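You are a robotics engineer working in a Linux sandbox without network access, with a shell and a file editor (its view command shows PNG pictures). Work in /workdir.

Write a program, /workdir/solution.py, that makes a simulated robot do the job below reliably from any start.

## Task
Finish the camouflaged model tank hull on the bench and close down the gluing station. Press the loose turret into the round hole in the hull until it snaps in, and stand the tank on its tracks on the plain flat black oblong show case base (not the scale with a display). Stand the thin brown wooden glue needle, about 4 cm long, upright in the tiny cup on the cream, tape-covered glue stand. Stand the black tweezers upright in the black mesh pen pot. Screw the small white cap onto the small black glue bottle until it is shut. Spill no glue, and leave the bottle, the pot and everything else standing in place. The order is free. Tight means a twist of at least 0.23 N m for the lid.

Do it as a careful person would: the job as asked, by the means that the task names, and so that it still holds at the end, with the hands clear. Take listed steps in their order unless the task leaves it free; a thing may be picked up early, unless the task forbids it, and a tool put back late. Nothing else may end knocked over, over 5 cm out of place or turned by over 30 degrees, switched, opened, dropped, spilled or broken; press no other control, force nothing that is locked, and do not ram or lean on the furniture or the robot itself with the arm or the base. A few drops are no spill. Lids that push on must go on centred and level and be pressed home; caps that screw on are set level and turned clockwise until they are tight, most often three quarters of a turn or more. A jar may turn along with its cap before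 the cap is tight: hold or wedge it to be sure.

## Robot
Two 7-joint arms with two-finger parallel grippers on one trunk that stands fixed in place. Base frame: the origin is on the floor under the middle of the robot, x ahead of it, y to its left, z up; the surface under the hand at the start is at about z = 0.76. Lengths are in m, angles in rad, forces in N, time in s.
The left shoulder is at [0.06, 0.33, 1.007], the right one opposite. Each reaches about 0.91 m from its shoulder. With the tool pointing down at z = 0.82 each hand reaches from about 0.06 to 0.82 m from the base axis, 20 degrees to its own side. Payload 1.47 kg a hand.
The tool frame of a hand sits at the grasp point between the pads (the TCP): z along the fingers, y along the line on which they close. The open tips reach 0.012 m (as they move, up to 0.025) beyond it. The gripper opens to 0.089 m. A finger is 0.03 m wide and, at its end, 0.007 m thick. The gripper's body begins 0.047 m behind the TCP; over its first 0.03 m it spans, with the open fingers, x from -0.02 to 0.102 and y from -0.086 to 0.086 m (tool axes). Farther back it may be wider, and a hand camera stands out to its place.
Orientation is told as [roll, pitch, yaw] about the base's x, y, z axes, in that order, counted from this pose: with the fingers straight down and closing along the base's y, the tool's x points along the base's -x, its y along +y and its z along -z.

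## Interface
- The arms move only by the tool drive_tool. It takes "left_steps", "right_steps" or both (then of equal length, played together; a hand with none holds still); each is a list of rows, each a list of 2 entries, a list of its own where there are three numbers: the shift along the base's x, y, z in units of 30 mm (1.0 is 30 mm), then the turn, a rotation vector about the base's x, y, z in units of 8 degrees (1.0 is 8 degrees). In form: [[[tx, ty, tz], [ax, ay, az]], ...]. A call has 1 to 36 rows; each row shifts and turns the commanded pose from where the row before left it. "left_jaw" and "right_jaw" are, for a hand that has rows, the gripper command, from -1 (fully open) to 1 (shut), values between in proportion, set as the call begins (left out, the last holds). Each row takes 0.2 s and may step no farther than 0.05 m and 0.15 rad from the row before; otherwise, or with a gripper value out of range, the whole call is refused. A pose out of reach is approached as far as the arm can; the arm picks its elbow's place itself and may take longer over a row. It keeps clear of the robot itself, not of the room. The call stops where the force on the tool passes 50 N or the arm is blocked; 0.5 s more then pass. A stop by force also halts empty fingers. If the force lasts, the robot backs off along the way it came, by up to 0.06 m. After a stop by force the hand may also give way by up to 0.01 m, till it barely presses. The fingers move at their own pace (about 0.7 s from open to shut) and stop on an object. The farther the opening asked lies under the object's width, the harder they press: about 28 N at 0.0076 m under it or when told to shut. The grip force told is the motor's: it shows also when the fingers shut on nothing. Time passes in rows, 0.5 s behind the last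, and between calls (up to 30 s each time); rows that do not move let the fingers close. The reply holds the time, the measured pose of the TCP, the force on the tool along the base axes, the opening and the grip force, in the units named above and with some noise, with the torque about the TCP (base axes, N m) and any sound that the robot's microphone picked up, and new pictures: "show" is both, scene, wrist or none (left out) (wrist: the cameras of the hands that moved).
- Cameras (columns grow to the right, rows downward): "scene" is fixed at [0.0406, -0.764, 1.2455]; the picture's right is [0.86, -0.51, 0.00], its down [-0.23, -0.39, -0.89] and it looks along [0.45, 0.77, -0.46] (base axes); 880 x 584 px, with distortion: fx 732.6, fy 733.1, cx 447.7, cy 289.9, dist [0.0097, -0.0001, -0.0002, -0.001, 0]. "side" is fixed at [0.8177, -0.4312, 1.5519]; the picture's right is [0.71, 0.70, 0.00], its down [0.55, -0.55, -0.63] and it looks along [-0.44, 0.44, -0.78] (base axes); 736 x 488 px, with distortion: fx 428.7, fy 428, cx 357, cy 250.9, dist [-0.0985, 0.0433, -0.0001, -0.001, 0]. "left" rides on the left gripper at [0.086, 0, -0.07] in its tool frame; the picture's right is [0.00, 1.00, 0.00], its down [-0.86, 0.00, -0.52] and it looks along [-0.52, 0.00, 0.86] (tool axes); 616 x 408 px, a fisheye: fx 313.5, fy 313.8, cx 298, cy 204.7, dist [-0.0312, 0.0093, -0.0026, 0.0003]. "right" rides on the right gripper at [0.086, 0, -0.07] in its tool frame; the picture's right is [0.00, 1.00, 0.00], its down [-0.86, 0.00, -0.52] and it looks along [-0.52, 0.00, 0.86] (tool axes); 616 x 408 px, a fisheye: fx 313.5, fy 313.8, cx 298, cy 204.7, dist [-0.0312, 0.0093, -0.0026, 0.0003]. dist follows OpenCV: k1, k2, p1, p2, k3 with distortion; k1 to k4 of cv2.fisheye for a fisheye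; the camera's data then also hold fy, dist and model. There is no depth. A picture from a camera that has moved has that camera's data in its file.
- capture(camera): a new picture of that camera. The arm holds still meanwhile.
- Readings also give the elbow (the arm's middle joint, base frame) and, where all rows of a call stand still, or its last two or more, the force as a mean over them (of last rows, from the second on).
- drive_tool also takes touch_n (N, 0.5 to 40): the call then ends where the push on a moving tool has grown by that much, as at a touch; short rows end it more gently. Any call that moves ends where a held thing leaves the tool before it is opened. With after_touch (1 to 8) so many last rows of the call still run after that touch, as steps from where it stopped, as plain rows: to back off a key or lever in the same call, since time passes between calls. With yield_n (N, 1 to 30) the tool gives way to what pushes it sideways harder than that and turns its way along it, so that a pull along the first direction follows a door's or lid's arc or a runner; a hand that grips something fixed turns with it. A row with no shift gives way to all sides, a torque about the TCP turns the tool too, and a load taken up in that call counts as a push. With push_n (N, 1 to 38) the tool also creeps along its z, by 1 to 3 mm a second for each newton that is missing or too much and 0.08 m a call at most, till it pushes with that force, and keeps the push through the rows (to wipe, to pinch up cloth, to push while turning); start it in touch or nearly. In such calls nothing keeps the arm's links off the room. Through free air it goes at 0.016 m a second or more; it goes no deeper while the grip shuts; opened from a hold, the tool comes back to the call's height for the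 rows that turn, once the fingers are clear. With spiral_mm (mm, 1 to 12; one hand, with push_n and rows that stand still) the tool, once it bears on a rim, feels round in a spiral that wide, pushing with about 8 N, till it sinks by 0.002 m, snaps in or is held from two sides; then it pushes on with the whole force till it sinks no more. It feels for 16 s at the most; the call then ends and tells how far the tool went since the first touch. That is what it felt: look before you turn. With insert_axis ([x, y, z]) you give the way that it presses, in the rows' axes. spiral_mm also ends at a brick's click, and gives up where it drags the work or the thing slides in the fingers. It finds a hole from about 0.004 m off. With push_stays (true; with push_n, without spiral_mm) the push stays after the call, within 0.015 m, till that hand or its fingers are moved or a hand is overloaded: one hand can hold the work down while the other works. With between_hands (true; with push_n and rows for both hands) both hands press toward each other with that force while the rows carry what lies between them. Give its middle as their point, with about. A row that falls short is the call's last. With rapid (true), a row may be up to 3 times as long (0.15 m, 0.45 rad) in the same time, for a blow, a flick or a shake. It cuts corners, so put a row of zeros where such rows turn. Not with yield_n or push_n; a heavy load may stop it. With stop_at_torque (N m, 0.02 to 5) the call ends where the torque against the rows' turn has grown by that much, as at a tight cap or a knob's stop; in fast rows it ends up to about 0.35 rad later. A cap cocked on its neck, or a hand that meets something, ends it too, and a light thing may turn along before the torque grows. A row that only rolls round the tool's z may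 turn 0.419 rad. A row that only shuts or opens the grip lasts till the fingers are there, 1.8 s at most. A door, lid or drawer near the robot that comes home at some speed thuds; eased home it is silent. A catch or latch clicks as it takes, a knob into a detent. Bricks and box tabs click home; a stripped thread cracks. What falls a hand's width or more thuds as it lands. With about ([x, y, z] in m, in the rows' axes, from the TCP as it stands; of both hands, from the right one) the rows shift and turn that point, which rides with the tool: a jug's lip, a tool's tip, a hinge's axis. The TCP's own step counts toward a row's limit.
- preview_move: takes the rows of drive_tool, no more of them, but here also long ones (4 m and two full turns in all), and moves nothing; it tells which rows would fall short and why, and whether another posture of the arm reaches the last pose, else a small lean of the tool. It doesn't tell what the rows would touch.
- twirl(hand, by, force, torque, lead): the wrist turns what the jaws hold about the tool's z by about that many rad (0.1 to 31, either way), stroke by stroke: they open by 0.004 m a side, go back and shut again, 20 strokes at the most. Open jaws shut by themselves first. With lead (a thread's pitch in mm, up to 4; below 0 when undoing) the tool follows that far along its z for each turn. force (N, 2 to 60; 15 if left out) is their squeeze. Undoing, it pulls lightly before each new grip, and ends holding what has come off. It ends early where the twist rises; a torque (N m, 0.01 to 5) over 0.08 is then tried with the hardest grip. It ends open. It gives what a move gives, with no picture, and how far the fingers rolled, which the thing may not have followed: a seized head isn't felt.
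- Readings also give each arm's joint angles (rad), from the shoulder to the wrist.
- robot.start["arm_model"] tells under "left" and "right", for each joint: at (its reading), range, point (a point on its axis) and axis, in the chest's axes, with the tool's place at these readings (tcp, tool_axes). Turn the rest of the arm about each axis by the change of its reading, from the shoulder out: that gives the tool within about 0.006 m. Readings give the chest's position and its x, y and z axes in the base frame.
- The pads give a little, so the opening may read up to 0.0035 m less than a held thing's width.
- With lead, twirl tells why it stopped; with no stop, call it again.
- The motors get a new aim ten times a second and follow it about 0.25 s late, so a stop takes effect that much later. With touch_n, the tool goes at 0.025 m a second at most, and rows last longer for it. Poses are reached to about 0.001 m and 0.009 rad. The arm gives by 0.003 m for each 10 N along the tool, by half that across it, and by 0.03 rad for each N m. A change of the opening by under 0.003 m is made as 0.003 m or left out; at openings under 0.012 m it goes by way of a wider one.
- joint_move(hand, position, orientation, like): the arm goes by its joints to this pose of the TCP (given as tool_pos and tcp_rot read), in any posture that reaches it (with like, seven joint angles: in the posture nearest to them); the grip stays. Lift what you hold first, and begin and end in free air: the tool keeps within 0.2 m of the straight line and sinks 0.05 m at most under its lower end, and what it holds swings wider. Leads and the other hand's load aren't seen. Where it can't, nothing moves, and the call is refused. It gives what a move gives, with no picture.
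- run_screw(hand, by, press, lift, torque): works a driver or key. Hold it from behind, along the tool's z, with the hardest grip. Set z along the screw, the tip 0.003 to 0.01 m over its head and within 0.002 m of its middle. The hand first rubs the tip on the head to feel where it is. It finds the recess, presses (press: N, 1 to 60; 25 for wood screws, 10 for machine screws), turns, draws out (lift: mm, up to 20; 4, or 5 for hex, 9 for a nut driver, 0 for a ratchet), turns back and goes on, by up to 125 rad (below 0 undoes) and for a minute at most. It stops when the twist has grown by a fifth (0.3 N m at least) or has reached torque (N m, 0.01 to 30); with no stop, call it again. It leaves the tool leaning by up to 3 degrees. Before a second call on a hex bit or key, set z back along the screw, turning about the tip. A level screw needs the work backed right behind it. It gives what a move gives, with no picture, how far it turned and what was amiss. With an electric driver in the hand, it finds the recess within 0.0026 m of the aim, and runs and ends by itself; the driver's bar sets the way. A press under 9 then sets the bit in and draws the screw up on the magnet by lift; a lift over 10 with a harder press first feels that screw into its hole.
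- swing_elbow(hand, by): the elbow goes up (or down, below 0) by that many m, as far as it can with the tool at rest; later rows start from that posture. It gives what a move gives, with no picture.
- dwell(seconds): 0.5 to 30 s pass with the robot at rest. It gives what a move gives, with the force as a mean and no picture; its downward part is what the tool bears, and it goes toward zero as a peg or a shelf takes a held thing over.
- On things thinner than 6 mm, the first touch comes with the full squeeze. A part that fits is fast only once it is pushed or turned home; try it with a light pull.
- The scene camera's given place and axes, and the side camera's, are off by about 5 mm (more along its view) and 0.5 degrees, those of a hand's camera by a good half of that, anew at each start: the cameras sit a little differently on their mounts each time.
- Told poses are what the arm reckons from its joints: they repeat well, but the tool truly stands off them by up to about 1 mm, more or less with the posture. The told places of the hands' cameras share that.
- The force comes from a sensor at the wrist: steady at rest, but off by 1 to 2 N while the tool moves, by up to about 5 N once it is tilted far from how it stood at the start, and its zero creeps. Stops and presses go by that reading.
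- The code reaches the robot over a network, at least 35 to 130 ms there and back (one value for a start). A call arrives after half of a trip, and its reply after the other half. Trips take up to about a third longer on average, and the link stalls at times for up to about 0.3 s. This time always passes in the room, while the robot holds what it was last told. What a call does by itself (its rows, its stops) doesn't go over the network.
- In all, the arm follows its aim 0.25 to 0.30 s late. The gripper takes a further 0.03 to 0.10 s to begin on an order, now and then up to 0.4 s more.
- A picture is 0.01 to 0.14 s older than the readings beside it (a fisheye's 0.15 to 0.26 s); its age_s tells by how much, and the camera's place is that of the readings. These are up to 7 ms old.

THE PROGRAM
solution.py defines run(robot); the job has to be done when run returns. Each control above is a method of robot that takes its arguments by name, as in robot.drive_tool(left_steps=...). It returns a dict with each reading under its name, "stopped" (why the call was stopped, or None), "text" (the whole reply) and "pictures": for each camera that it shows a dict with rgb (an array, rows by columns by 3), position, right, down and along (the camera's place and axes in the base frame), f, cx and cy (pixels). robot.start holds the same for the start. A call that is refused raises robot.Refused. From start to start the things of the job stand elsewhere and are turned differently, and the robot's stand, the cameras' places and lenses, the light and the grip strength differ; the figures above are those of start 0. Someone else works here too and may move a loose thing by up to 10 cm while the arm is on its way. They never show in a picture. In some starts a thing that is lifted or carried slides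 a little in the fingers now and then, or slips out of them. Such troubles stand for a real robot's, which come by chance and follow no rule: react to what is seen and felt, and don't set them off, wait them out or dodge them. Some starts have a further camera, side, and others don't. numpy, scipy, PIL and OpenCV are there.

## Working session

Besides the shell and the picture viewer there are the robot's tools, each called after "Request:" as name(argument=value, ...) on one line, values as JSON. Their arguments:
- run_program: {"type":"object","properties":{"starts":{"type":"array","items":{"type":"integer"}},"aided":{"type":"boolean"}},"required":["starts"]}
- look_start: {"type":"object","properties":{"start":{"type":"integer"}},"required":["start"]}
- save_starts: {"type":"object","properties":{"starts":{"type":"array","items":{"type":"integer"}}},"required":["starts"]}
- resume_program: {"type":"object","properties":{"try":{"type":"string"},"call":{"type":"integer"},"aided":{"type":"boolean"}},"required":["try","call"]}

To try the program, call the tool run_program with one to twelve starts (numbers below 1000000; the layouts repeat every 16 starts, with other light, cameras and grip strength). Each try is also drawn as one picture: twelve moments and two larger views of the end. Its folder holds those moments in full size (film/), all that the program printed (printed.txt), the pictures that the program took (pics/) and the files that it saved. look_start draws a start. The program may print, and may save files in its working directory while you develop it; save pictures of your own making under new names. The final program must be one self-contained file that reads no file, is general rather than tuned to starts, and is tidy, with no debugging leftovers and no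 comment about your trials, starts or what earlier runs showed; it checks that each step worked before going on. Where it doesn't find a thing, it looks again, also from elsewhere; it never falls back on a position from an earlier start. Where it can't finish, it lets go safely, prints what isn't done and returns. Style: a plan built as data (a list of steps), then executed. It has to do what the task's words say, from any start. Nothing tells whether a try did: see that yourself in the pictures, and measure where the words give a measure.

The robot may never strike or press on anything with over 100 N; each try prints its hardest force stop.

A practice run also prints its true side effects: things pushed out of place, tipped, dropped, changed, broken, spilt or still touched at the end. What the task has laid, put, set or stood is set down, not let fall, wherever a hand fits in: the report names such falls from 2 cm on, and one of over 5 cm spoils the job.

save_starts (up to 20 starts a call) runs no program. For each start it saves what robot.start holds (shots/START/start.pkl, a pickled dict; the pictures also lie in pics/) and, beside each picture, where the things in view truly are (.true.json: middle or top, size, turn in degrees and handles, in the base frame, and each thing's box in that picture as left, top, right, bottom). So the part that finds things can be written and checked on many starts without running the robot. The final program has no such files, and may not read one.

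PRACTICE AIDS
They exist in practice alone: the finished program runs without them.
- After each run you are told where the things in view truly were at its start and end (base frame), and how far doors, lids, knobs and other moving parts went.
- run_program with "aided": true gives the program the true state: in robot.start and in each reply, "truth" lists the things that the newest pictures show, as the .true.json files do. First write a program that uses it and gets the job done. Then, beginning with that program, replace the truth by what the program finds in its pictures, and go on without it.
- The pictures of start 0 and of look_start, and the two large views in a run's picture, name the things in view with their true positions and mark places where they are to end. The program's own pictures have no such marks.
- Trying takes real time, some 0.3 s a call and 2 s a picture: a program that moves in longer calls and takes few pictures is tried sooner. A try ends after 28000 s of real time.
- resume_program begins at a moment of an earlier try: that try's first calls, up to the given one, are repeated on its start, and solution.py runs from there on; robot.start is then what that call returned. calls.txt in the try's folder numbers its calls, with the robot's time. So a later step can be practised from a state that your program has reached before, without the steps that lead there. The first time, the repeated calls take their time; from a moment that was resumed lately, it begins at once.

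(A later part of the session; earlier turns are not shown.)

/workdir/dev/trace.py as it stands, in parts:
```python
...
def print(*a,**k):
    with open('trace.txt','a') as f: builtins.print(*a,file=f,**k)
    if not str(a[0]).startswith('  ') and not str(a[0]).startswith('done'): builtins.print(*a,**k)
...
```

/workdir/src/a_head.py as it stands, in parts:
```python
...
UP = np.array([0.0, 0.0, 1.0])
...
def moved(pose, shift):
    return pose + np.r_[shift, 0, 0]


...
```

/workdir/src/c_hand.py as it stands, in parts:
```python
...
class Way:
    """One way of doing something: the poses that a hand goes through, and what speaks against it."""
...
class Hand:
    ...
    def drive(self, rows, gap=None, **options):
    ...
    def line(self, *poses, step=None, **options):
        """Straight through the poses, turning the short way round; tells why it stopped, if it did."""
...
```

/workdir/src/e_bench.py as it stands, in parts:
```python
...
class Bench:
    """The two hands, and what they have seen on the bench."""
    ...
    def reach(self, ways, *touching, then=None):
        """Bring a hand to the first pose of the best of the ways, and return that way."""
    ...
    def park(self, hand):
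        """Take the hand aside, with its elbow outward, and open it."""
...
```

```bash
cd /workdir; cat src/e_bench.py src/f_job.py
```

```text
# ------------------------------------------------------------------------------------- the bench

LOOK_TILT = 31 * DEG                        # the hand's camera then looks straight down
EYE = (0.086, 0.0, -0.07)                   # its place in tool axes
UNKNOWN = 0.93                              # what hasn't been looked at counts as filled up to here
BEYOND = [(oblong(1.2, 0.4) + [0.5, y], UNKNOWN) for y in (-0.72, 0.72)] + [(oblong(0.3, 1.8) + [1.0, 0], UNKNOWN)]


def overhead(point, heading, height=0.17):
    """The pose in which the hand's camera looks straight down at the point."""
    return pose_for(point + UP * height, heading, LOOK_TILT, EYE)


class Bench:
    """The two hands, and what they have seen on the bench."""

    def __init__(self, robot):
        readings = dict(robot.start)
        self.hands = [Hand(robot, side, readings) for side in ("left", "right")]
        self.hands[0].other, self.hands[1].other = self.hands[::-1]
        self.eyes = Eyes(robot)
        self.things = {}
        self.tried = []                         # the last poses of the ways taken in this attempt
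        self.mishaps = []                       # those of attempts that went wrong

    def room(self, *without):
        if not self.things:
            return Room([(oblong(1.0, 1.8, 0.15), UNKNOWN)])
        return Room(BEYOND + [(thing.spread(outline), thing.place[2] + height)
                              for name, thing in self.things.items() if name not in without
                              for outline, height in BLOCKS[name]])

    def plan(self, ways, *touching, then=None):
        """Routes to the ways, the best first; ways on which something went wrong count as worse."""
        def troubles(pose):
            return sum(norm(pose[:3] - other[:3]) < 0.02 and abs(tool_axes(pose) - tool_axes(other)).max() < 0.07
                       for other in self.mishaps)

        ways = [replace(way, cost=way.cost + 2 * troubles(way.poses[-1])) for way in ways]
        return plan_routes(self.room(), self.room(*touching), ways, then)

    def reach(self, ways, *touching, then=None):
        """Bring a hand to the first pose of the best of the ways, and return that way."""
        for route in self.plan(ways, *touching, then=then)[:20]:
            self.tried.append(route.way.poses[-1])
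            if route.way.hand.travel(self.room(), route):
                return route.way
            self.tried.pop()
        raise Setback("the arm has no free way")

    def park(self, hand):
        """Take the hand aside, with its elbow outward, and open it."""
        def elbow_inward(route):
            return 25 * max(0.39 - abs(hand.chain.forward(route.trail[-1])[2][1]), 0)

        if norm(hand.place - hand.rest) > 0.1:
            self.reach([Way(hand, [pose_for(hand.rest, heading, LOOK_TILT)], hand.gap) for heading in circle(8)],
                       then=elbow_inward)
        if hand.gap < WIDE_OPEN - 0.003:
            hand.set_gap(WIDE_OPEN)

    def view_from_above(self, hands, point, height=0.17, headings=circle(8)):
        """A picture straight down on the point, and the hand that took it."""
        way = self.reach([Way(hand, [overhead(point, heading, height)], WIDE_OPEN)
                          for hand in hands for heading in headings])
        return self.eyes.view(way.hand), way.hand

    def survey(self, names, shift=0.0):
        """Look over the whole bench for the things with these names."""
        views = []
        for hand in self.hands:
            self.park(hand.other)
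            side = np.sign(hand.rest[1])
            for x, y in ((0.33, 0.33), (0.58, 0.33), (0.58, 0.1), (0.33, 0.1)):
                views.append(self.view_from_above([hand], np.array([x + shift, side * y + shift, BENCH]), 0.32)[0])
        self.park(self.hands[-1])
        self.things.update(self.eyes.search(views, names, self.things))

    def search(self, name):
        """Find a thing that isn't where it was: first round there, then anywhere."""
        lost = self.things.pop(name, None)
        if lost:
            view, hand = self.view_from_above(self.hands, level(lost.place, BENCH), 0.3)
            self.park(hand)
            self.things.update(self.eyes.search([view], [name], self.things))
        for shift in (0.0, 0.05):
            if name not in self.things:
                self.survey([name], shift)
        if name not in self.things:
            raise Setback(f"the {name} is nowhere to be seen")

    def where(self, name):
        if name not in self.things:
            self.search(name)
        return self.things[name]

    def approach(self, name, ways_to, *touching, then=None):
        """Bring a hand to the first pose of a way to the thing, and fit the way to what it sees from there."""
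        for _ in range(4):
            thing = self.where(name)
            way = self.reach(ways_to(thing), name, *touching, then=then)
            seen = self.eyes.locate(self.eyes.view(way.hand), name, thing)
            if seen:
                self.things[name] = seen
                if norm(seen.place - thing.place) < 0.008 and abs(wrap(seen.angle - thing.angle)) < 0.15:
                    return replace(way, poses=[seen.like(thing, pose) for pose in way.poses])
            self.park(way.hand)
            if not seen:
                self.search(name)
        raise Setback(f"the {name} could not be made out")

    def inspect(self, name, hand):
        """Have the hand take a close look at the thing."""
        self.approach(name, lambda thing: [Way(hand, [overhead(thing.place, heading)], WIDE_OPEN)
                                           for heading in circle(8)])
        return self.things[name]

    def confirm(self, name):
        """Check by sight, from another side if need be, that the thing is there as expected."""
        expected = self.things[name]
        for _ in range(3):
            view, hand = self.view_from_above(self.hands, expected.place)
            seen = self.eyes.locate(view, name, expected)
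            if seen and norm(seen.place - expected.place) < 0.012:
                return
            self.mishaps.append(self.tried[-1])
            self.park(hand)
        del self.things[name]
        raise Setback(f"no {name} is to be seen")

    def stand_clear(self):
        """Put down what is held where it was taken, let go, and take both hands away."""
        for hand in sorted(self.hands, key=lambda hand: -hand.place[2]):
            if hand.hold and hand.gap > hand.hold.width / 2:
                try:
                    self.put_back(hand)
                except Setback as setback:
                    print(f"could not put the {hand.hold.name} back: {setback}")
            hand.hold = None
            if hand.place[2] < AIRY and hand.gap < WIDE_OPEN - 0.003:
                hand.set_gap(min(hand.gap + 0.01, WIDE_OPEN))
                hand.go(moved(hand.pose, UP * 0.07))
            self.park(hand)

    def put_back(self, hand):
        pose = hand.hold.pose
        self.reach([Way(hand, [moved(pose, UP * 0.02), moved(pose, UP * 0.008)], hand.gap)])
        hand.touch(moved(pose, -UP * 0.004), 2.5)
        self.things[hand.hold.name] = hand.hold.thing

# ------------------------------------------------------------------------- taking and carrying

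TIP = 0.0252                                # from the TCP to the ends of the nearly shut fingers


@dataclass
class Grip:
    """How a thing is taken.  The lowest corner of the fingertips goes to the point (along, up) of the thing."""
    along: float
    up: float
    slants: list                            # (heading from the thing's direction, tilt, cost)
    gap: float
    width: float                            # the opening when it is held
    bite: float                             # how far the fingers press on after they have met the bench
    balls: list                             # (x, y, z, radius) round the thing, in its own axes


UPRIGHT = [(0, 0, 0), (math.pi, 0, 0)]
GRIPS = {
    "cap": Grip(0, 0.004, [(heading, 0, 0) for heading in circle(12)], 0.033, 0.0172, None, [(0, 0, 0.009, 0.01)]),
    "turret": Grip(0, 0.0075, UPRIGHT, 0.042, 0.0335, None,
                   [(x, 0, 0.011, 0.011) for x in (-0.014, 0, 0.012)] + [(x, 0, 0.012, 0.005) for x in (0.04, 0.06, 0.075)]),
    "tank": Grip(0, DECK + 0.002, UPRIGHT, 0.046, 0.0335, None,
                 [(x, y, 0.011, 0.012) for x in (-0.045, -0.015, 0.015, 0.042) for y in (-0.015, 0.015)]),
    "tweezers": Grip(-0.056, 0, [(0, tilt * DEG, 0) for tilt in (50, 38, 25, 12, 0)]
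                     + [(math.pi, -tilt * DEG, 0) for tilt in (25, 12, 0)],
                     0.02, 0.0028, 0.001, [(x, 0, 0.0045, 0.005) for x in np.linspace(-0.066, 0.066, 9)]),
    "needle": Grip(-0.0105, 0, [(0, 63 * DEG, 0), (0, 57 * DEG, 2.5), (0, 49 * DEG, 5)],
                   0.0135, 0.0035, 0.003, [(x, 0, 0.002, 0.002) for x in (-0.015, 0, 0.016)]),
}


class Hold:
    """A thing in a hand, which took it at the pose."""

    def __init__(self, name, thing, pose):
        self.name, self.thing, self.pose, self.width = name, thing, pose, GRIPS[name].width
        balls = np.array(GRIPS[name].balls, float)
        self.balls = np.c_[self.in_tool(thing.spread(balls[:, :3])), balls[:, 3]]

    def in_tool(self, points):
        return (points - self.pose[:3]) @ tool_axes(self.pose)

    def standing(self, point, angle):
        """The pose in which the thing's foot is at the point, turned to the angle."""
        return Thing(point, angle).like(self.thing, self.pose)

    def on_end(self, along, up, point, heading, lean=0.0):
        """The pose in which the thing stands on its point (along, up), its top leaning back from the heading."""
        side = np.sign(math.cos(self.pose[3] - self.thing.angle))
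        tilt = self.pose[4] - side * math.pi / 2 + lean
        return pose_for(point, heading, tilt, self.in_tool(self.thing.point(along, up)))


def pinching(point, heading, tilt):
    """The pose that brings the lowest corner of the fingertips to the point."""
    return pose_for(point, heading, tilt, (-0.0148 * np.sign(tilt), 0, TIP))


def grip_ways(name, thing, hands):
    grip, ways = GRIPS[name], []
    for turned, tilt, cost in grip.slants:
        pose = pinching(thing.point(grip.along, grip.up), thing.angle + turned, tilt)
        poses = [overhead(thing.place, pose[3]), moved(pose, UP * 0.035), pose]
        ways += [Way(hand, poses, grip.gap, cost) for hand in hands]
    return ways


def take(bench, name, way):
    """From the way's first pose, go down to the thing and shut the fingers on it."""
    hand, grip, (_, above, pose) = way.hand, GRIPS[name], way.poses
    hand.set_gap(way.gap)
    hand.go(above)
    hand.touch(pose if grip.bite is None else moved(pose, -UP * 0.004), 2.5)
    if hand.place[2] > pose[2] + (0.0045 if grip.bite is None else 0.0025):
        raise Setback(f"the hand met something on its way down to the {name}")
    if grip.bite:
        hand.line(moved(hand.pose, -UP * grip.bite))
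    hand.set_gap(0)
    if abs(hand.gap - grip.width) > min(0.003, grip.width / 2):
        raise Setback(f"the fingers shut to {hand.gap:.4f} m, which is not the {name}")
    hand.hold = Hold(name, bench.things.pop(name), hand.pose)


def carry(bench, name, target, placings):
    """Take the thing to the first pose of one of the placings at the target, and return that way."""
    def onward(route):
        hand, pose = route.way.hand, route.way.poses[-1]
        hold, room = Hold(name, bench.things[name], pose), bench.room(name)
        ways = placings(hand, hold, bench.things[target])
        ways = feasible(bench.room(name, target), cleared(room, ways, hold.width, hold.balls))
        return min((route.cost for route in hand.direct_routes(room, ways, pose, route.trail[-1], hold.width, hold.balls)),
                   default=20.0)

    bench.where(target)
    hand = bench.plan(grip_ways(name, bench.where(name), bench.hands), name, then=onward)[0].way.hand
    bench.inspect(target, hand)
    take(bench, name, bench.approach(name, lambda thing: grip_ways(name, thing, [hand]), then=onward))
    return bench.reach(placings(hand, hand.hold, bench.things[target]), target)


def release(hand, gap):
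    hand.hold = None
    hand.set_gap(gap)
    hand.go(moved(hand.pose, UP * 0.05))
    hand.set_gap(WIDE_OPEN)


def peck(hand, pose, play, count, seated):
    """Come down from the pose, then from where the hole is likeliest to be, till the load is found to be seated."""
    spots = np.mgrid[-4:4.1:0.25, -4:4.1:0.25, :1].reshape(3, -1).T * play
    chance = np.exp(-norm(spots) / play)
    near = norm(spots[:, None] - spots) < play
    for _ in range(count):
        start = moved(pose, spots[(near @ chance).argmax()])
        hand.go(raised(hand.pose, start[2]), start)
        if not hand.touch(moved(start, -UP * 0.024)):
            raise Setback(f"there was nothing under the {hand.hold.name}")
        if seated():
            return
        chance[norm((pose[:3] + spots - hand.place)[:, :2]) < play] *= 0.2
    raise Setback(f"the {hand.hold.name} would not go in")


# ------------------------------------------------------------------------------------- the steps

def set_cap(bench):
    """Set the cap on the bottle's neck and turn it onto the thread."""
    stroke = 195 * DEG

    def placings(hand, hold, bottle):
        poses = [hold.standing(bottle.point(0, BOTTLE_TOP + 0.004), angle) for angle in circle(12)]
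        return [Way(hand, [moved(pose, UP * 0.016), pose, pose - [0, 0, 0.012, stroke, 0]], hold.width) for pose in poses]

    way = carry(bench, "cap", "bottle", placings)
    hand, rim = way.hand, way.poses[1][2] - 0.004
    peck(hand, way.poses[1], 0.001, 30, lambda: hand.place[2] < rim - 0.005)
    hand.press([[0, 0, 0, 0, 0, -stroke / 24]] * 24, 18)
    bench.things["bottle"] = Thing(level(hand.place, BENCH))
    release(hand, 0.033)


def twist(hand, axis):
    """The moment on the hand about the upright line through the point."""
    return hand.read("moment")[2] + np.cross(hand.place - axis, hand.read("wrist_force"))[2]


def tighten_cap(bench):
    """One hand holds the bottle low down while the other turns the cap, stroke by stroke, till it is tight."""
    stroke = 0.7

    def nip(bottle, up, heading, tilt):
        return pinching(bottle.point(0, up) + compass(heading) * 0.004 * np.sign(tilt), heading, tilt)

    def holdings(bottle):
        poses = [nip(bottle, 0.018, heading, tilt * DEG) for heading in circle(24) for tilt in (65, 58)]
        return [Way(hand, [overhead(bottle.place, pose[3], 0.22), moved(pose, UP * 0.07), pose], 0.04)
                for hand in bench.hands for pose in poses]

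    def turnings(bottle, hands):
        ways = []
        for heading in circle(24):
            for tilt in np.array([-45, -35, -28, 42, 52, 62]) * DEG:
                first, last = (nip(bottle, 0.058, heading + side * stroke / 2, tilt) for side in (1, -1))
                ways += [Way(hand, [moved(first, -tool_axes(first)[:, 2] * 0.05), first, last], 0.028) for hand in hands]
        return ways

    def partner_cost(route):
        costs, balls = partners[route.way.hand.other]
        holder = route.way.hand.balls(route.trail[-1], 0.027)
        return (costs + crowding(balls, holder).max(-1)).min() if len(costs) else math.inf

    partners = {}
    for hand in bench.hands:
        routes = hand.joint_routes(bench.room(), feasible(bench.room("bottle"), turnings(bench.where("bottle"), [hand])))
        partners[hand] = (np.array([route.cost for route in routes]),
                          np.array([hand.balls(route.trail[::4], 0.028) for route in routes]))
    way = bench.approach("bottle", holdings, then=partner_cost)
    holder, hand, bottle = way.hand, way.hand.other, bench.things["bottle"]
    holder.set_gap(way.gap)
    holder.go(way.poses[1], moved(way.poses[2], UP * 0.025))
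    if holder.touch(way.poses[2], 4) and holder.place[2] > way.poses[2][2] + 0.003:
        raise Setback("the hand met something on its way down to the bottle")
    holder.set_gap(0)
    if abs(holder.gap - 0.0265) > 0.003:
        raise Setback("the hand did not get hold of the bottle")
    hand.set_gap(0.028)
    back, first, _ = bench.reach(turnings(bottle, [hand]), "bottle").poses
    axis = bottle.point(0, 0.068)
    hand.go(first)
    for _ in range(14):
        hand.set_gap(0)
        if abs(hand.gap - GRIPS["cap"].width) > 0.002:
            tight = False
            hand.set_gap(0.028)
            break
        slack = twist(hand, axis)
        stopped = hand.drive([[0, 0, 0, 0, 0, -stroke / 20]] * 20, about=(axis - hand.place).tolist(),
                             stop_at_torque=0.3)["stopped"]
        if stopped:
            hand.drive([[0, 0, 0, 0, 0, -0.012]] * 3 + [[0] * 6] * 2, about=(axis - hand.place).tolist())
        tight = twist(hand, axis) - slack > 0.27
        print("   twist", round(twist(hand, axis) - slack, 3), bool(stopped))
        hand.set_gap(0.028)
        hand.go(first)
        if tight:
            break
    hand.go(back)
    bench.park(hand)
    if not tight:
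        raise Setback("the cap did not get tight", "set the cap on the bottle")
    release(holder, 0.04)


def press_turret(bench):
    """Set the turret's peg into the hole and press till it snaps in."""
    def placings(hand, hold, hull):
        poses = [hold.standing(hull.point(0, DECK + 0.006), hull.angle + turned) for turned in (0, math.pi)]
        return [Way(hand, [moved(pose, UP * 0.008), pose], hold.width, cost) for pose, cost in zip(poses, (0, 1))]

    way = carry(bench, "turret", "hull", placings)
    hand = way.hand
    peck(hand, way.poses[1], 0.002, 7, lambda: "snap" in hand.press(np.zeros((8, 6)), 28))
    bench.things["tank"] = Thing(level(hand.place, bench.things["hull"].place[2]), bench.things.pop("hull").angle)
    release(hand, 0.046)


def stand_tank(bench):
    """Lift the tank by its turret and set it down in the middle of the show case base."""
    def placings(hand, hold, case):
        poses = [hold.standing(case.point(0, CASE_TOP), case.angle + turned) for turned in (0, math.pi)]
        return [Way(hand, [moved(pose, UP * 0.012), pose], hold.width) for pose in poses]

    way = carry(bench, "tank", "case", placings)
    hand, pose = way.hand, way.poses[1]
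    if not hand.touch(moved(pose, -UP * 0.005)):
        raise Setback("the tank did not come to stand on the base")
    bench.things["tank"] = Thing(level(pose, BENCH + CASE_TOP), hand.hold.thing.angle + pose[3] - hand.hold.pose[3])
    release(hand, 0.046)


def stand_tweezers(bench):
    """Lower the tweezers, tips first, to the floor of the pot, and let them lean on its rim."""
    def placings(hand, hold, pot):
        return [Way(hand, [hold.on_end(0.07, 0.0045, pot.point(0, up) - compass(heading) * aside * np.sign(lean), heading, lean)
                           for aside, up in ((0, POT_TOP + 0.02), (0.011, POT_FLOOR))], 0.02)
                for heading in circle(12) for lean in (12 * DEG, -12 * DEG)]

    way = carry(bench, "tweezers", "pot", placings)
    hand, (above, pose) = way.hand, way.poses
    hand.go(pose + (above - pose) * 0.9, step=0.01)
    if not hand.touch(moved(pose, -UP * 0.01), 2) or hand.place[2] > pose[2] + 0.012:
        raise Setback("the tweezers did not come to the floor of the pot")
    bench.things["filled pot"] = bench.things["pot"]
    release(hand, 0.02)


def stand_needle(bench):
    """Lower the needle, pin first, into the cup till it is just off the floor."""
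    def placings(hand, hold, cup):
        return [Way(hand, [hold.on_end(0.0175, 0.001, cup.point(0, up), heading) for up in (CUP_DEPTH + 0.015, 0.002)], 0.0135)
                for heading in circle(24)]

    way = carry(bench, "needle", "cup", placings)
    hand = way.hand
    hand.go(way.poses[1], step=0.008)
    bench.things["filled cup"] = bench.things["cup"]
    release(hand, 0.0135)


@dataclass
class Step:
    name: str
    do: callable
    needs: str = None                       # the step that has to be done first
    leaves: str = None                      # what is to be seen afterwards


PLAN = [
    Step("set the cap on the bottle", set_cap),
    Step("screw the cap tight", tighten_cap, needs="set the cap on the bottle"),
    Step("stand the needle in the glue cup", stand_needle, leaves="filled cup"),
    Step("press the turret into the hull", press_turret),
    Step("stand the tank on the show case base", stand_tank, needs="press the turret into the hull", leaves="tank"),
    Step("stand the tweezers in the pen pot", stand_tweezers, leaves="filled pot"),
]


def attempt(bench, step, done):
    """Try the step once, keep the set of steps that are done up to date, and take the hands away."""
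    bench.tried.clear()
    try:
        step.do(bench)
        if step.leaves:
            bench.confirm(step.leaves)
        done.add(step.name)
        print(f"done: {step.name}")
    except Setback as setback:
        print(f"setback, {step.name}: {setback.args[0]}")
        done.difference_update(setback.args[1:])
        bench.mishaps += bench.tried
    try:
        bench.stand_clear()
    except Setback as setback:
        print(f"setback on standing clear: {setback}")


def run(robot):
    bench = Bench(robot)
    bench.survey(["curing box", "bottle", "pot", "case", "hull", "stand", "cup", "turret", "cap", "tweezers", "needle"])
    done = set()
    for _ in range(2):
        for step in PLAN:
            for _ in range(2):
                if step.name not in done and (not step.needs or step.needs in done):
                    attempt(bench, step, done)
    for step in PLAN:
        if step.name not in done:
            print(f"not done: {step.name}")
```

```bash
cd /workdir; cat dev/eyes_aided.py dev/trace.py dev/cam.py tools/mka.sh tools/lib.py tools/dbg.py tools/pk.py tools/zoom.py; ls runs | tail -30; ls runs/035_start9 | head -80
```

```text
# ---- development: eyes that use the truth
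import pickle, time
def true_thing(T,name):
    def g(n): return T.get(n)
    def xy(t,z): return level(t.get('centre',t.get('top')),z)
    if name=='cap' and g('lid'):
        t=g('lid'); return Thing(xy(t,t['foot_top_z'][0])) if t['tilt']<10 else None
    if name=='bottle' and g('lens glue bottle'): return Thing(xy(g('lens glue bottle'),BENCH))
    if name=='turret' and g('model turret'):
        t=g('model turret'); a=(t['yaw']-90)*DEG; return Thing(xy(t,t['foot_top_z'][0])-0.026*compass(a),a) if t['tilt']<12 else None
    if name in('hull','tank') and g('model tank hull'):
        t=g('model tank hull'); a=(t['yaw']-90)*DEG; return Thing(xy(t,t['foot_top_z'][0])+0.0035*compass(a),a) if t['tilt']<12 else None
    if name=='case':
        t=g('show case') or g('case^')
        if t: return Thing(xy(t,BENCH),(t['yaw']+90)*DEG)
    if name=='tweezers' and g('black tweezers'):
        t=g('black tweezers'); return Thing(xy(t,t['foot_top_z'][0]),t['yaw']*DEG) if BENCH-0.005<t['centre'][2]<0.79 else None
    if name=='needle' and g('glue needle'):
        t=g('glue needle'); return Thing(xy(t,t['foot_top_z'][0]),(t['yaw']+90)*DEG) if BENCH-0.005<t['centre'][2]<0.79 else None
    if name in('pot','filled pot'):
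        t=g('pen pot') or g('pen pot^')
        if t and (name=='pot' or g('black tweezers') and norm(xy(g('black tweezers'),0)-xy(t,0))<0.04): return Thing(xy(t,BENCH))
    if name in('cup','filled cup') and g('glue cup^'):
        t=g('glue cup^')
        if name=='cup' or g('glue needle') and norm(xy(g('glue needle'),0)-xy(t,0))<0.008 and g('glue needle')['centre'][2]>0.79: return Thing(xy(t,t['top'][2]))
    if name=='stand':
        t=g('taped glue stand')
        if t: return Thing(xy(t,BENCH),t['yaw']*DEG)
        if g('glue cup^'): return Thing(xy(g('glue cup^'),BENCH)+[-0.004,0.002,0],-97*DEG)
    if name=='curing box':
        if g('curing box'): return Thing(xy(g('curing box'),BENCH),math.pi)
        if g('curing box power switch'): return Thing(xy(g('curing box power switch'),BENCH)+[0.055,-0.065,0],math.pi)
class Eyes:
    def __init__(s,robot): s.robot=robot; s.n=0; s.last={}
    def view(s,hand,tag='v'):
        rep=s.robot.capture(camera=hand.side); d=dict(rep['pictures'][hand.side])
        d['state']={k:v for k,v in hand.readings.items() if k not in('pictures','text','arm_model')}; d['state']['truth']=rep.get('truth'); d['side']=hand.side; d['held']=hand.hold.name if hand.hold else None
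        if 'rgb' in d: pickle.dump(d,open(f'{s.n:03d}_{tag}.pkl','wb'))
        T={t['name']+('' if 'centre' in t else '^'):t for t in rep.get('truth') or []}
        for k,t in T.items():
            if 'centre' in t and 'yaw' in t and not any(w in k for w in('wheel','stowage','hatch','scrap','card')):
                o=s.last.get(k)
                if o and (norm(np.subtract(o['centre'],t['centre']))>0.0025 or abs(wrap((o['yaw']-t['yaw'])*DEG))>0.07): print('      [%d t=%.0f] %s: %s %s -> %s %s tilt %s'%(s.n,hand.readings['time_s'],k,o['centre'],o['yaw'],t['centre'],t['yaw'],t['tilt'])); s.last[k]=t
                elif not o: s.last[k]=t
        s.n+=1
        return T
    def search(s,views,names,known):
        T={}
        for v in views: T.update(v)
        r={n:true_thing(T,n) for n in names}; print('   search',[n for n in r if not r[n]],'missing')
        return {n:t for n,t in r.items() if t}
    def locate(s,view,name,thing):
        return true_thing(view,name)

# ---- development: trace
import builtins
def print(*a,**k):
    with open('trace.txt','a') as f: builtins.print(*a,file=f,**k)
    if not str(a[0]).startswith('  ') and not str(a[0]).startswith('done'): builtins.print(*a,**k)
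def _trace():
    v0=Hand.travel
    def travel(self,room,route):
        r=v0(self,room,route)
        if not r: print('   barred',self.side,route.by_joints,np.round(route.way.poses[0],3),self.readings.get('text','')[:200] if not route.by_joints else '')
        elif abs(self.joints-route.trail[12 if route.by_joints else 36]).max()>0.4: print('   posture off',np.round(self.joints,2),np.round(route.trail[12 if route.by_joints else 36],2))
        return r
    Hand.travel=travel
    def pp(p): return '%s %s'%(np.round(p[:3],4),np.round(p[3:]/DEG))
    r0=Bench.reach
    def reach(self,ways,*touching,then=None):
        t=time.process_time(); w=r0(self,ways,*touching,then=then)
        print('   reach',touching,w.hand.side,pp(w.poses[0]),'->',pp(w.poses[-1]) if len(w.poses)>1 else '','cost %.1f cpu %.1f t %.0f'%(w.cost,time.process_time()-t,w.hand.readings['time_s']))
        if w.hand.hold and SHOOT: self.eyes.view(w.hand,'held')
        return w
    Bench.reach=reach
    t0=Hand.touch
    def touch(self,pose,force=3.0):
        r=t0(self,pose,force); print('   touch',r,pp(self.pose),'aim z %.4f'%pose[2],'F',self.read('wrist_force'),'gap',self.gap); return r
    Hand.touch=touch
    p0=Hand.press
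    def press(self,rows,force):
        r=p0(self,rows,force); print('   press',repr(r),pp(self.pose),'F',self.read('wrist_force')); return r
    Hand.press=press
    g0=Hand.set_gap
    def set_gap(self,gap):
        g0(self,gap)
        if gap==0: print('   shut',self.side,self.gap,pp(self.pose),'F',self.read('wrist_force'))
    Hand.set_gap=set_gap
SHOOT=True
_trace()
import numpy as np, cv2, pickle
from scipy.spatial.transform import Rotation as Rot
R0=np.diag([-1.,1.,-1.])
def rpy2R(r): return Rot.from_euler('xyz',r).as_matrix()@R0
class Cam:
    def __init__(s,pic,delta=None):
        s.pic=pic; s.rgb=pic['rgb']
        R=np.stack([pic['right'],pic['down'],pic['along']],1); U,_,Vt=np.linalg.svd(R); s.R=U@Vt
        s.p=np.array(pic['position'],float)
        if delta is not None:
            s.p=s.p+s.R@delta[:3]; s.R=s.R@Rot.from_rotvec(delta[3:6]).as_matrix()
        s.f=np.array([pic['f'],pic.get('fy',pic['f'])]); s.c=np.array([pic['cx'],pic['cy']]); s.k=np.array(pic['dist']); s.fish=pic['model']=='fisheye'
    def proj(s,P):
        Q=(np.asarray(P)-s.p)@s.R
        return s.projc(Q)
    def projc(s,Q):
        if s.fish:
            r=np.hypot(Q[...,0],Q[...,1]); th=np.arctan2(r,Q[...,2]); t2=th*th
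            d=th*(1+t2*(s.k[0]+t2*(s.k[1]+t2*(s.k[2]+t2*s.k[3]))))
            return Q[...,:2]*(d/np.maximum(r,1e-12))[...,None]*s.f+s.c
        x=Q[...,0]/Q[...,2]; y=Q[...,1]/Q[...,2]; r2=x*x+y*y; k1,k2,p1,p2,k3=s.k
        g=1+r2*(k1+r2*(k2+r2*k3))
        return np.stack([x*g+2*p1*x*y+p2*(r2+2*x*x),y*g+p1*(r2+2*y*y)+2*p2*x*y],-1)*s.f+s.c
    def rayc(s,uv):
        m=(np.asarray(uv,float)-s.c)/s.f
        if s.fish:
            d=np.hypot(m[...,0],m[...,1]); th=d.copy()
            for _ in range(8):
                t2=th*th; th=d/(1+t2*(s.k[0]+t2*(s.k[1]+t2*(s.k[2]+t2*s.k[3]))))
            return np.concatenate([m*(np.sin(th)/np.maximum(d,1e-12))[...,None],np.cos(th)[...,None]],-1)
        K=np.array([[s.f[0],0,s.c[0]],[0,s.f[1],s.c[1]],[0,0,1]])
        u=cv2.undistortPoints(np.asarray(uv,float).reshape(-1,1,2),K,s.k).reshape(np.shape(uv))
        v=np.concatenate([u,np.ones(u.shape[:-1]+(1,))],-1); return v/np.linalg.norm(v,axis=-1,keepdims=True)
    def ray(s,uv): return s.rayc(uv)@s.R.T
    def hit(s,uv,z):
        d=s.ray(uv); return s.p+d*((z-s.p[2])/d[...,2])[...,None]
    def plane(s,o,ax,ay,nx,ny):
        g=np.array(o)+np.arange(nx)[None,:,None]*np.array(ax)+np.arange(ny)[:,None,None]*np.array(ay)
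        uv=s.proj(g).astype(np.float32)
        return cv2.remap(s.rgb,uv[...,0],uv[...,1],cv2.INTER_CUBIC),uv
    def ortho(s,c,half,res,z):
        n=int(2*half/res)+1
        return s.plane([c[0]-half,c[1]-half,z],[0,res,0],[res,0,0],n,n)
def load(f): return pickle.load(open(f,'rb'))
def save(f,rgb): cv2.imwrite(f,np.ascontiguousarray(rgb[...,::-1]) if rgb.ndim==3 else rgb)
def grid(c,o,ax,ay,xr,yr,res,st=0.005,gamma=0.8):
    ax=np.array(ax,float); ay=np.array(ay,float)
    nx=int(round((xr[1]-xr[0])/res)); ny=int(round((yr[1]-yr[0])/res))
    im,_=c.plane(np.array(o)+ax*xr[0]+ay*yr[0],ax*res,ay*res,nx,ny)
    im=(255*(im/255.)**gamma).astype(np.uint8)
    for z in np.arange(np.ceil(xr[0]/st-1e-6)*st,xr[1],st):
        u=int(round((z-xr[0])/res)); im[::6,min(u,nx-1)]=(255,0,0); cv2.putText(im,f'{z*1000:.0f}',(u,12),0,0.35,(255,255,0))
    for x in np.arange(np.ceil(yr[0]/st-1e-6)*st,yr[1],st):
        v=int(round((x-yr[0])/res)); im[min(v,ny-1),::6]=(255,0,0); cv2.putText(im,f'{x*1000:.0f}',(0,v),0,0.35,(255,255,0))
    return im
def dirs(deg):
    a=np.radians(deg); return np.array([np.cos(a),np.sin(a),0]),np.array([np.sin(a),-np.cos(a),0])
#!/bin/bash
cd /workdir; cat src/a_head.py src/b_arm.py src/c_hand.py src/d_things.py dev/eyes_aided.py src/e_bench.py src/f_job.py dev/trace.py $@ > solution.py; python -m py_compile solution.py
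import sys,types,pickle,numpy as np
sys.path.insert(0,'/workdir/tools'); sys.path.insert(0,'/workdir/dev')
def sol(path='/workdir/solution.py'):
    m=types.ModuleType('sol'); sys.modules['sol']=m; exec(compile(open(path).read(),path,'exec'),m.__dict__); return m
import sys,numpy as np,math
sys.path.insert(0,'/workdir/tools')
from lib import sol
from fake import Fake
def setup(start):
    m=sol(); f=Fake(m.__dict__,start,verbose=False); T={t['name']+('' if 'centre' in t else '^'):t for t in f.start['truth']}
    cup=np.array(T['glue cup^']['top'])
    T.setdefault('lid',dict(name='lid',centre=list(cup+[0.149,-0.179,-0.011]),yaw=0,tilt=0,foot_top_z=[0.76,0.776]))
    T.setdefault('model turret',dict(name='model turret',centre=list(cup+[0.254,0.308,-0.006]),yaw=-89,tilt=0,foot_top_z=[0.764,0.782]))
    T.setdefault('curing box',dict(name='curing box',centre=list(cup+[0.219,-0.389,0.033]),yaw=-89,tilt=0))
    b=m.Bench(f); m.SHOOT=False
    for h in b.hands: b.park(h)
    b.things={n:m.true_thing(T,n) for n in ["curing box", "bottle", "pot", "case", "hull", "stand", "cup", "turret", "cap", "tweezers", "needle"]}
    return m,b
if __name__=='__main__':
  for s in range(16):
    m,b=setup(s); name='tweezers'; th=b.things[name]; print('start',s,th.place,round(th.angle/m.DEG))
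    for turned,tilt in [(0,56),(0,46),(0,36),(0,26),(180,-36),(180,-26)]:
        m.GRIPS[name].slants=[(turned*m.DEG,tilt*m.DEG,0)]; out=[]
        for h in b.hands:
            w=m.grip_ways(name,th,[h]); w1=m.cleared(b.room(),w,h.gap,h.load); w2=m.feasible(b.room(name),w1)
            r=h.joint_routes(b.room(),w2); q=h.chain.postures(w[0].poses[-1])
            out.append('%s clr %d feas %s nq %3d best %s'%(h.side[0],len(w1),'%.1f'%w2[0].cost if w2 else ' - ',len(q),'%.1f'%min(x.cost for x in r) if r else ' - '))
        print('    ',turned,tilt,out)
import sys; sys.path.insert(0,'dev'); sys.path.insert(0,'tools')
from cam import *
from mont import mont
mont([load(f)['rgb'][...,::-1].copy() for f in sys.argv[2:]],int(sys.argv[1]),'view/a.png',616)
import sys; sys.path.insert(0,'dev'); sys.path.insert(0,'tools')
from cam import *
from mont import mont
ims=[]; x0,x1,y0,y1,k,cols=map(int,sys.argv[1:7])
for f in sys.argv[7:]:
    im=load(f)['rgb'][y0:y1,x0:x1]; im=(255*(im/255.)**0.5).astype(np.uint8)
    im=cv2.resize(im,None,fx=k,fy=k,interpolation=cv2.INTER_CUBIC)[...,::-1].copy(); cv2.putText(im,f.split('/')[-1][:-4],(2,14),0,0.5,(0,0,255)); ims.append(im)
mont(ims,cols,'view/a.png')
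020_start0
021_start0
022_start0
023_start0
024_start0
025_start0
026_start0
027_start0
028_start0
029_start0
030_start1
031_start2
031_start3
031_start5
031_start6
032_start5
033_start5
034_start5
035_start10
035_start11
035_start12
035_start13
035_start14
035_start15
035_start4
035_start5
035_start6
035_start7
035_start8
035_start9
000_v.pkl
001_v.pkl
002_v.pkl
003_v.pkl
004_v.pkl
005_v.pkl
006_v.pkl
007_v.pkl
008_v.pkl
009_v.pkl
010_held.pkl
011_v.pkl
012_v.pkl
013_v.pkl
014_held.pkl
015_v.pkl
016_v.pkl
017_v.pkl
018_held.pkl
019_held.pkl
020_v.pkl
021_v.pkl
022_held.pkl
023_v.pkl
024_v.pkl
025_held.pkl
026_v.pkl
027_v.pkl
028_v.pkl
029_held.pkl
030_v.pkl
calls.txt
film
film.png
pics
printed.txt
solution.py
trace.txt
```

```bash
cd /workdir; cat runs/035_start9/trace.txt | head -150; cat runs/035_start9/printed.txt
```

```text
   reach () right [ 0.3  -0.44  1.12] [135.  31.] ->  cost 0.0 cpu 0.1 t 3
   reach () left [0.3566 0.3566 0.9757] [225.  31.] ->  cost 0.0 cpu 0.1 t 6
   reach () left [0.5534 0.3566 0.9757] [315.  31.] ->  cost 0.0 cpu 0.1 t 10
   reach () left [0.5534 0.1266 0.9757] [315.  31.] ->  cost 0.0 cpu 0.1 t 13
   reach () left [0.33   0.1377 0.9757] [270.  31.] ->  cost 0.0 cpu 0.1 t 16
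   reach () left [0.3  0.44 1.12] [270.  31.] ->  cost 0.0 cpu 0.1 t 19
   reach () right [ 0.3566 -0.3566  0.9757] [135.  31.] ->  cost 0.0 cpu 0.1 t 22
   reach () right [ 0.5534 -0.3566  0.9757] [45. 31.] ->  cost 0.0 cpu 0.1 t 26
   reach () right [ 0.5534 -0.1266  0.9757] [45. 31.] ->  cost 0.0 cpu 0.1 t 29
   reach () right [ 0.33   -0.1377  0.9757] [90. 31.] ->  cost 0.0 cpu 0.1 t 32
   reach () right [ 0.3  -0.44  1.12] [90. 31.] ->  cost 0.0 cpu 0.1 t 36
   search [] missing
   reach ('bottle',) right [ 0.555  -0.2007  0.8357] [90. 31.] ->  cost 0.1 cpu 0.1 t 42
   reach ('cap',) right [ 0.53   -0.2577  0.8557] [90. 31.] -> [ 0.53   -0.22    0.7892] [90.  0.] cost 0.4 cpu 0.6 t 44
   touch False [ 0.5294 -0.2186  0.7895] [90.  0.] aim z 0.7892 F [0.1 0.1 0. ] gap 0.0328
   shut right 0.0172 [ 0.5294 -0.2187  0.7895] [90.  0.] F [0.  0.1 0.1]
   reach ('bottle',) right [ 0.5537 -0.1636  0.8825] [180.   0.] -> [ 0.5537 -0.1636  0.8545] [-15.   0.] cost 0.0 cpu 0.3 t 56
      [10 t=56] lid: [0.53, -0.22, 0.768] -90.0 -> [0.553, -0.164, 0.862] 0.0 tilt 0
   touch True [ 0.5523 -0.1626  0.8626] [-180.    0.] aim z 0.8425 F [0.  0.2 0.3] gap 0.0172
   touch True [ 0.5537 -0.1638  0.8624] [-180.    0.] aim z 0.8425 F [0.1 0.3 0.7] gap 0.0172
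   touch True [ 0.5541 -0.1631  0.8622] [-180.    0.] aim z 0.8425 F [0.  0.2 0.4] gap 0.0172
   touch True [ 0.5526 -0.1642  0.8624] [-180.    0.] aim z 0.8425 F [0.  0.1 0.5] gap 0.0172
   touch True [ 0.5546 -0.1649  0.8626] [-180.   -0.] aim z 0.8425 F [0.  0.1 0.6] gap 0.0172
   touch True [ 0.5555 -0.1638  0.8626] [-180.   -0.] aim z 0.8425 F [ 0.1 -0.2  0.5] gap 0.0172
   touch True [ 0.5533 -0.162   0.8624] [180.   0.] aim z 0.8425 F [0.2 0.2 0.5] gap 0.0172
   touch True [ 0.5541 -0.166   0.8627] [180.   0.] aim z 0.8425 F [0.  0.3 0.4] gap 0.0172
   touch True [ 0.5547 -0.1619  0.8529] [180.  -0.] aim z 0.8425 F [0.  0.1 0.5] gap 0.0172
   press '' [ 0.5571 -0.1609  0.8504] [-15.   0.] F [ 0.4  0.  10.2]
done: set the cap on the bottle
   reach () right [ 0.3  -0.44  1.12] [225.  31.] ->  cost 0.0 cpu 0.2 t 98
   reach ('bottle',) left [ 0.5571 -0.1232  0.8757] [270.  31.] -> [ 0.5571 -0.1483  0.8021] [270.  65.] cost 0.0 cpu 14.6 t 120
      [11 t=120] lens glue bottle: [0.555, -0.163, 0.796] 74.0 -> [0.557, -0.161, 0.796] 70.0 tilt 0
      [11 t=120] lid: [0.553, -0.164, 0.862] 0.0 -> [0.557, -0.161, 0.829] 165.0 tilt 0
   touch False [ 0.5567 -0.1485  0.8026] [-90.  65.] aim z 0.8021 F [ 0.1 -0.5 -0.8] gap 0.0404
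   shut left 0.0264 [ 0.5568 -0.1485  0.8027] [-90.  65.] F [ 0.  -0.3 -0.3]
   reach ('bottle',) right [ 0.5274 -0.1964  0.876 ] [50. 52.] -> [ 0.5504 -0.1622  0.8452] [10. 52.] cost 0.0 cpu 3.5 t 141
   shut right 0.0176 [ 0.5523 -0.1663  0.8463] [50. 52.] F [-1.7 -0.7  3.2]
   twist -0.016 False
   shut right 0.0172 [ 0.5524 -0.1661  0.8458] [50. 52.] F [-0.7  0.8  0.1]
   twist 0.33 True
   reach () right [ 0.3  -0.44  1.12] [225.  31.] ->  cost 0.0 cpu 0.1 t 172
done: screw the cap tight
   reach () left [0.3  0.44 1.12] [225.  31.] ->  cost 0.0 cpu 0.1 t 186
   reach ('cup',) right [ 0.381  -0.0033  0.8447] [270.  31.] ->  cost 0.0 cpu 0.1 t 190
   reach ('needle',) right [0.2853 0.125  0.8257] [ 0. 31.] -> [0.2968 0.125  0.7846] [ 0. 63.] cost 0.3 cpu 0.3 t 195
   touch True [0.298  0.1243 0.7849] [-0. 63.] aim z 0.7806 F [-0.4  0.2  0.8] gap 0.0136
   shut right 0.0036 [0.2985 0.1245 0.7845] [-0. 63.] F [-1.5 -0.7  7.2]
   reach ('cup',) right [ 0.4009 -0.0535  0.855 ] [330. -27.] -> [ 0.4009 -0.0535  0.823 ] [330. -27.] cost 0.0 cpu 0.3 t 208
      [14 t=208] glue needle: [0.323, 0.125, 0.762] -90.0 -> [0.381, -0.043, 0.831] -128.0 tilt 1
   reach () right [ 0.3544 -0.0144  0.8447] [315.  31.] ->  cost 0.0 cpu 0.3 t 217
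      [15 t=217] glue needle: [0.381, -0.043, 0.831] -128.0 -> [0.386, -0.043, 0.794] -125.0 tilt 36
done: stand the needle in the glue cup
   reach () right [ 0.3  -0.44  1.12] [270.  31.] ->  cost 0.0 cpu 0.1 t 221
   reach ('hull',) left [0.439  0.0972 0.8257] [225.  31.] ->  cost 0.0 cpu 0.1 t 225
   posture off [ 0.39  0.34 -0.26  2.31  0.01 -0.04  0.18] [ 0.16  0.33 -0.13  2.28 -0.64 -0.01  0.71]
   reach ('turret',) left [0.6233 0.2668 0.8297] [ 1. 31.] -> [0.661  0.2675 0.7967] [1. 0.] cost 0.0 cpu 0.3 t 233
   touch False [0.6609 0.2663 0.7959] [ 1. -0.] aim z 0.7967 F [-0.7  0.  -0.1] gap 0.0416
   shut left 0.0352 [0.6613 0.2663 0.7973] [ 1. -0.] F [-0.7 -0.3 -0.1]
   reach ('hull',) left [0.4136 0.0706 0.8293] [80. -0.] -> [0.4136 0.0706 0.8213] [80. -0.] cost 0.0 cpu 0.1 t 245
      [18 t=245] model turret: [0.635, 0.267, 0.773] -89.0 -> [0.409, 0.044, 0.805] -10.0 tilt 0
   touch True [0.4152 0.0699 0.8147] [80. -0.] aim z 0.7973 F [-0.6 -0.2  0.6] gap 0.0352
   press '' [0.4178 0.0679 0.8145] [80. -0.] F [-1.1  1.  11.2]
   touch True [0.4144 0.0697 0.8147] [80. -0.] aim z 0.7973 F [-0.8  0.1  0. ] gap 0.0352
   press '' [0.4161 0.0687 0.8148] [80.  0.] F [-3.2  2.2 13.8]
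   touch True [0.413  0.0702 0.8146] [80.  0.] aim z 0.7973 F [-0.8 -0.1 -0.1] gap 0.0352
   press '' [0.4148 0.0695 0.8147] [81. -0.] F [-3.3  2.1 14.5]
   touch True [0.4124 0.0716 0.8147] [80.  0.] aim z 0.7973 F [-0.9 -0.1 -0.1] gap 0.0352
   press '' [0.4153 0.0694 0.8147] [80.  0.] F [-0.5 -1.1 11.2]
   touch True [0.4114 0.0723 0.8147] [80. -0.] aim z 0.7973 F [-0.7 -0.1  0.1] gap 0.0352
   press '' [0.4132 0.0713 0.8144] [81.  0.] F [-2.5  2.  11.9]
   touch True [0.4111 0.0689 0.8147] [80. -0.] aim z 0.7973 F [-0.9  0.1  0.6] gap 0.0352
   press '' [0.4125 0.0674 0.8146] [81.  0.] F [-1.7  1.6 13.1]
   touch True [0.4165 0.0732 0.8146] [80.  0.] aim z 0.7973 F [-0.7 -0.5  0.3] gap 0.0352
   press '' [0.4183 0.0717 0.8146] [80. -0.] F [-1.5  0.8 12.8]
setback, press the turret into the hull: the turret would not go in
   reach () left [0.6613 0.2663 0.8273] [ 1. -0.] -> [0.6613 0.2663 0.8053] [ 1. -0.] cost 2.1 cpu 0.1 t 300
      [19 t=300] model tank hull: [0.413, 0.074, 0.771] -10.0 -> [0.417, 0.07, 0.771] -12.0 tilt 0
      [19 t=300] model turret: [0.409, 0.044, 0.805] -10.0 -> [0.634, 0.267, 0.803] -89.0 tilt 2
   touch True [0.6613 0.2662 0.7971] [ 1. -0.] aim z 0.7933 F [-0.6 -0.3  0.5] gap 0.0352
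   reach () left [0.3  0.44 1.12] [135.  31.] ->  cost 0.0 cpu 0.2 t 312
   reach ('hull',) left [0.4124 0.0329 0.8257] [90. 31.] ->  cost 0.0 cpu 0.1 t 318
   reach ('turret',) left [0.6233 0.2668 0.8297] [ 1. 31.] -> [0.661  0.2675 0.7967] [1. 0.] cost 2.0 cpu 0.3 t 326
      [21 t=326] model turret: [0.634, 0.267, 0.803] -89.0 -> [0.634, 0.266, 0.773] -89.0 tilt 0
   touch False [0.6599 0.2657 0.7967] [1. 0.] aim z 0.7967 F [-1.1  0.2 -0.3] gap 0.042
   shut left 0.0356 [0.66   0.2657 0.7971] [1. 0.] F [-1.   0.3 -0.2]
   reach ('hull',) left [0.4155 0.0667 0.8291] [-102.    0.] -> [0.4155 0.0667 0.8211] [-102.    0.] cost 1.0 cpu 0.1 t 337
      [22 t=337] model turret: [0.634, 0.266, 0.773] -89.0 -> [0.42, 0.092, 0.806] 168.0 tilt 1
   touch True [0.4141 0.0666 0.8144] [-102.    0.] aim z 0.7971 F [-0.9  0.   0.2] gap 0.0356
   press '' [0.4161 0.0645 0.8143] [-102.    0.] F [-1.5 -0.7 10.7]
   touch True [0.4152 0.0667 0.814 ] [-102.    0.] aim z 0.7971 F [-0.9 -0.1 -0.3] gap 0.0356
   press '' [0.4182 0.0645 0.8085] [-102.    1.] F [-0.7 -0.8 10.5]
   touch True [0.4148 0.0686 0.8127] [-102.    0.] aim z 0.7971 F [-0.9  0.  -0.3] gap 0.0356
   press '' [0.4182 0.0657 0.8087] [-102.    1.] F [-0.3  0.5  9.4]
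   touch True [0.4151 0.0673 0.81  ] [-102.   -0.] aim z 0.7971 F [-1.   0.  -0.5] gap 0.0352
   press '' [0.4184 0.0655 0.8088] [-102.    0.] F [-0.4 -1.4  9.6]
   touch True [0.4155 0.0668 0.8099] [-102.   -0.] aim z 0.7971 F [-1.   0.2  1.4] gap 0.0352
   press '' [0.418  0.0652 0.8088] [-102.    0.] F [-1.3 -0.9  9.4]
   touch True [0.4152 0.0674 0.8099] [-102.   -0.] aim z 0.7971 F [-1.2  0.3  1. ] gap 0.0352
   press '' [0.4178 0.0656 0.8088] [-102.    0.] F [-0.5 -1.1  9.5]
   touch True [0.4146 0.0679 0.8098] [-102.    0.] aim z 0.7971 F [-1.   0.1  0.9] gap 0.0352
   press 'snap' [0.4169 0.0659 0.8083] [-102.    0.] F [-1.3  0.8 11.2]
done: press the turret into the hull
   reach () left [0.3  0.44 1.12] [225.  31.] ->  cost 0.0 cpu 0.1 t 400
   reach ('case',) left [0.4066 0.2466 0.8257] [225.  31.] ->  cost 0.0 cpu 0.1 t 404
      [23 t=404] model turret: [0.42, 0.092, 0.806] 168.0 -> [0.423, 0.091, 0.784] 168.0 tilt 0
   reach ('tank',) left [0.4247 0.1027 0.8257] [-102.   31.] -> [0.4169 0.0659 0.8092] [-102.    0.] cost 0.0 cpu 0.1 t 406
   touch False [0.4183 0.0669 0.8088] [-101.   -0.] aim z 0.8092 F [-0.8  0.  -0.1] gap 0.0456
   shut left 0.0352 [0.4183 0.0668 0.8086] [-101.   -0.] F [-0.6 -0.1 -0.1]
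   reach ('case',) left [0.3804 0.2191 0.8426] [-180.   -0.] -> [0.3804 0.2191 0.8206] [-180.   -0.] cost 0.1 cpu 0.1 t 417
      [25 t=417] model tank hull: [0.417, 0.07, 0.771] -12.0 -> [0.384, 0.22, 0.805] -90.0 tilt 0
      [25 t=417] model turret: [0.423, 0.091, 0.784] 168.0 -> [0.406, 0.219, 0.818] 89.0 tilt 0
   touch True [0.3812 0.2194 0.821 ] [180.  -0.] aim z 0.8156 F [-0.5  0.3  0. ] gap 0.0352
   reach () left [0.407  0.2457 0.8377] [225.  31.] ->  cost 0.0 cpu 0.2 t 426
      [26 t=426] model tank hull: [0.384, 0.22, 0.805] -90.0 -> [0.384, 0.22, 0.783] -90.0 tilt 0
      [26 t=426] model turret: [0.406, 0.219, 0.818] 89.0 -> [0.406, 0.219, 0.796] 89.0 tilt 0
done: stand the tank on the show case base
   reach () left [0.3  0.44 1.12] [225.  31.] ->  cost 0.0 cpu 0.1 t 430
   reach ('pot',) right [ 0.6583 -0.252   0.8707] [ 0. 31.] ->  cost 0.5 cpu 0.1 t 439
      [27 t=439] lid: [0.557, -0.161, 0.829] 165.0 -> [0.557, -0.162, 0.829] 97.0 tilt 0
   reach ('tweezers',) right [ 0.3586 -0.258   0.8257] [-177.   31.] -> [ 0.3808 -0.2569  0.789 ] [-177.   38.] cost 0.0 cpu 2.9 t 450
   touch True [ 0.3809 -0.2573  0.7902] [-177.   39.] aim z 0.7850 F [ 0.5 -0.3  1.4] gap 0.0196
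   shut right 0.002 [ 0.381  -0.257   0.7897] [-177.   38.] F [0.3 0.3 2.2]
   reach ('pot',) right [ 0.6984 -0.2521  1.0105] [180. -40.] -> [ 0.7094 -0.2521  0.8965] [180. -40.] cost 0.0 cpu 0.2 t 462
      [29 t=462] black tweezers: [0.321, -0.26, 0.764] -177.0 -> [0.711, -0.251, 0.946] 179.0 tilt 78
   touch True [ 0.7083 -0.2517  0.8966] [180. -40.] aim z 0.8865 F [-0.6  0.2  0. ] gap 0.002
   reach () right [ 0.6694 -0.2786  0.9307] [45. 31.] ->  cost 1.3 cpu 0.2 t 478
      [30 t=478] black tweezers: [0.711, -0.251, 0.946] 179.0 -> [0.721, -0.251, 0.832] -179.0 tilt 77
done: stand the tweezers in the pen pot
   reach () right [ 0.3  -0.44  1.12] [135.  31.] ->  cost 0.0 cpu 0.1 t 485
setback, press the turret into the hull: the turret would not go in
```

```bash
cd /workdir; cat > dev/e22.py <<'EOF'

def run(robot):
    global SHOOT
    SHOOT=False
    bench = Bench(robot)
    rng=np.random.default_rng(0)
    for hand in bench.hands[:1]:
        bench.park(hand.other)
        for k in range(6):
            p=np.r_[rng.uniform(0.35,0.6),rng.uniform(0.0,0.25),0.98,rng.uniform(0,6.28),0]
            bench.reach([Way(hand,[moved(p,UP*0.012)],hand.gap)])
            def err(): return np.round((hand.place-hand.aim[0])*1000,1)
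            def off(): return np.round((hand.place-p[:3])[:2]*1000,1)
            out=['arr',err()]
            for rep in range(2):
                hand.line(moved(p,UP*0.012)); 
                corr=np.zeros(3)
                for z in (0.008,0.006,0.004,0.002,0.0):
                    hand.line(moved(p,UP*z+corr),step=0.004,touch_n=3); out+=[off()]
                    if rep==1: corr[:2]-=(hand.place-p[:3])[:2]
                out+=['|']
            builtins.print(*out)
            out=[]
            for d in ([0.001,0,0],[0,0.001,0],[-0.001,0,0],[0,-0.001,0],[0.002,0,0],[-0.002,0,0]):
                a=hand.place; hand.drive([[*d,0,0,0]]); out+=[np.round((hand.place-a)*1000,1)]
            builtins.print('  small',*out)
EOF
tools/mka.sh dev/e22.py
```

```text
(no output)
```

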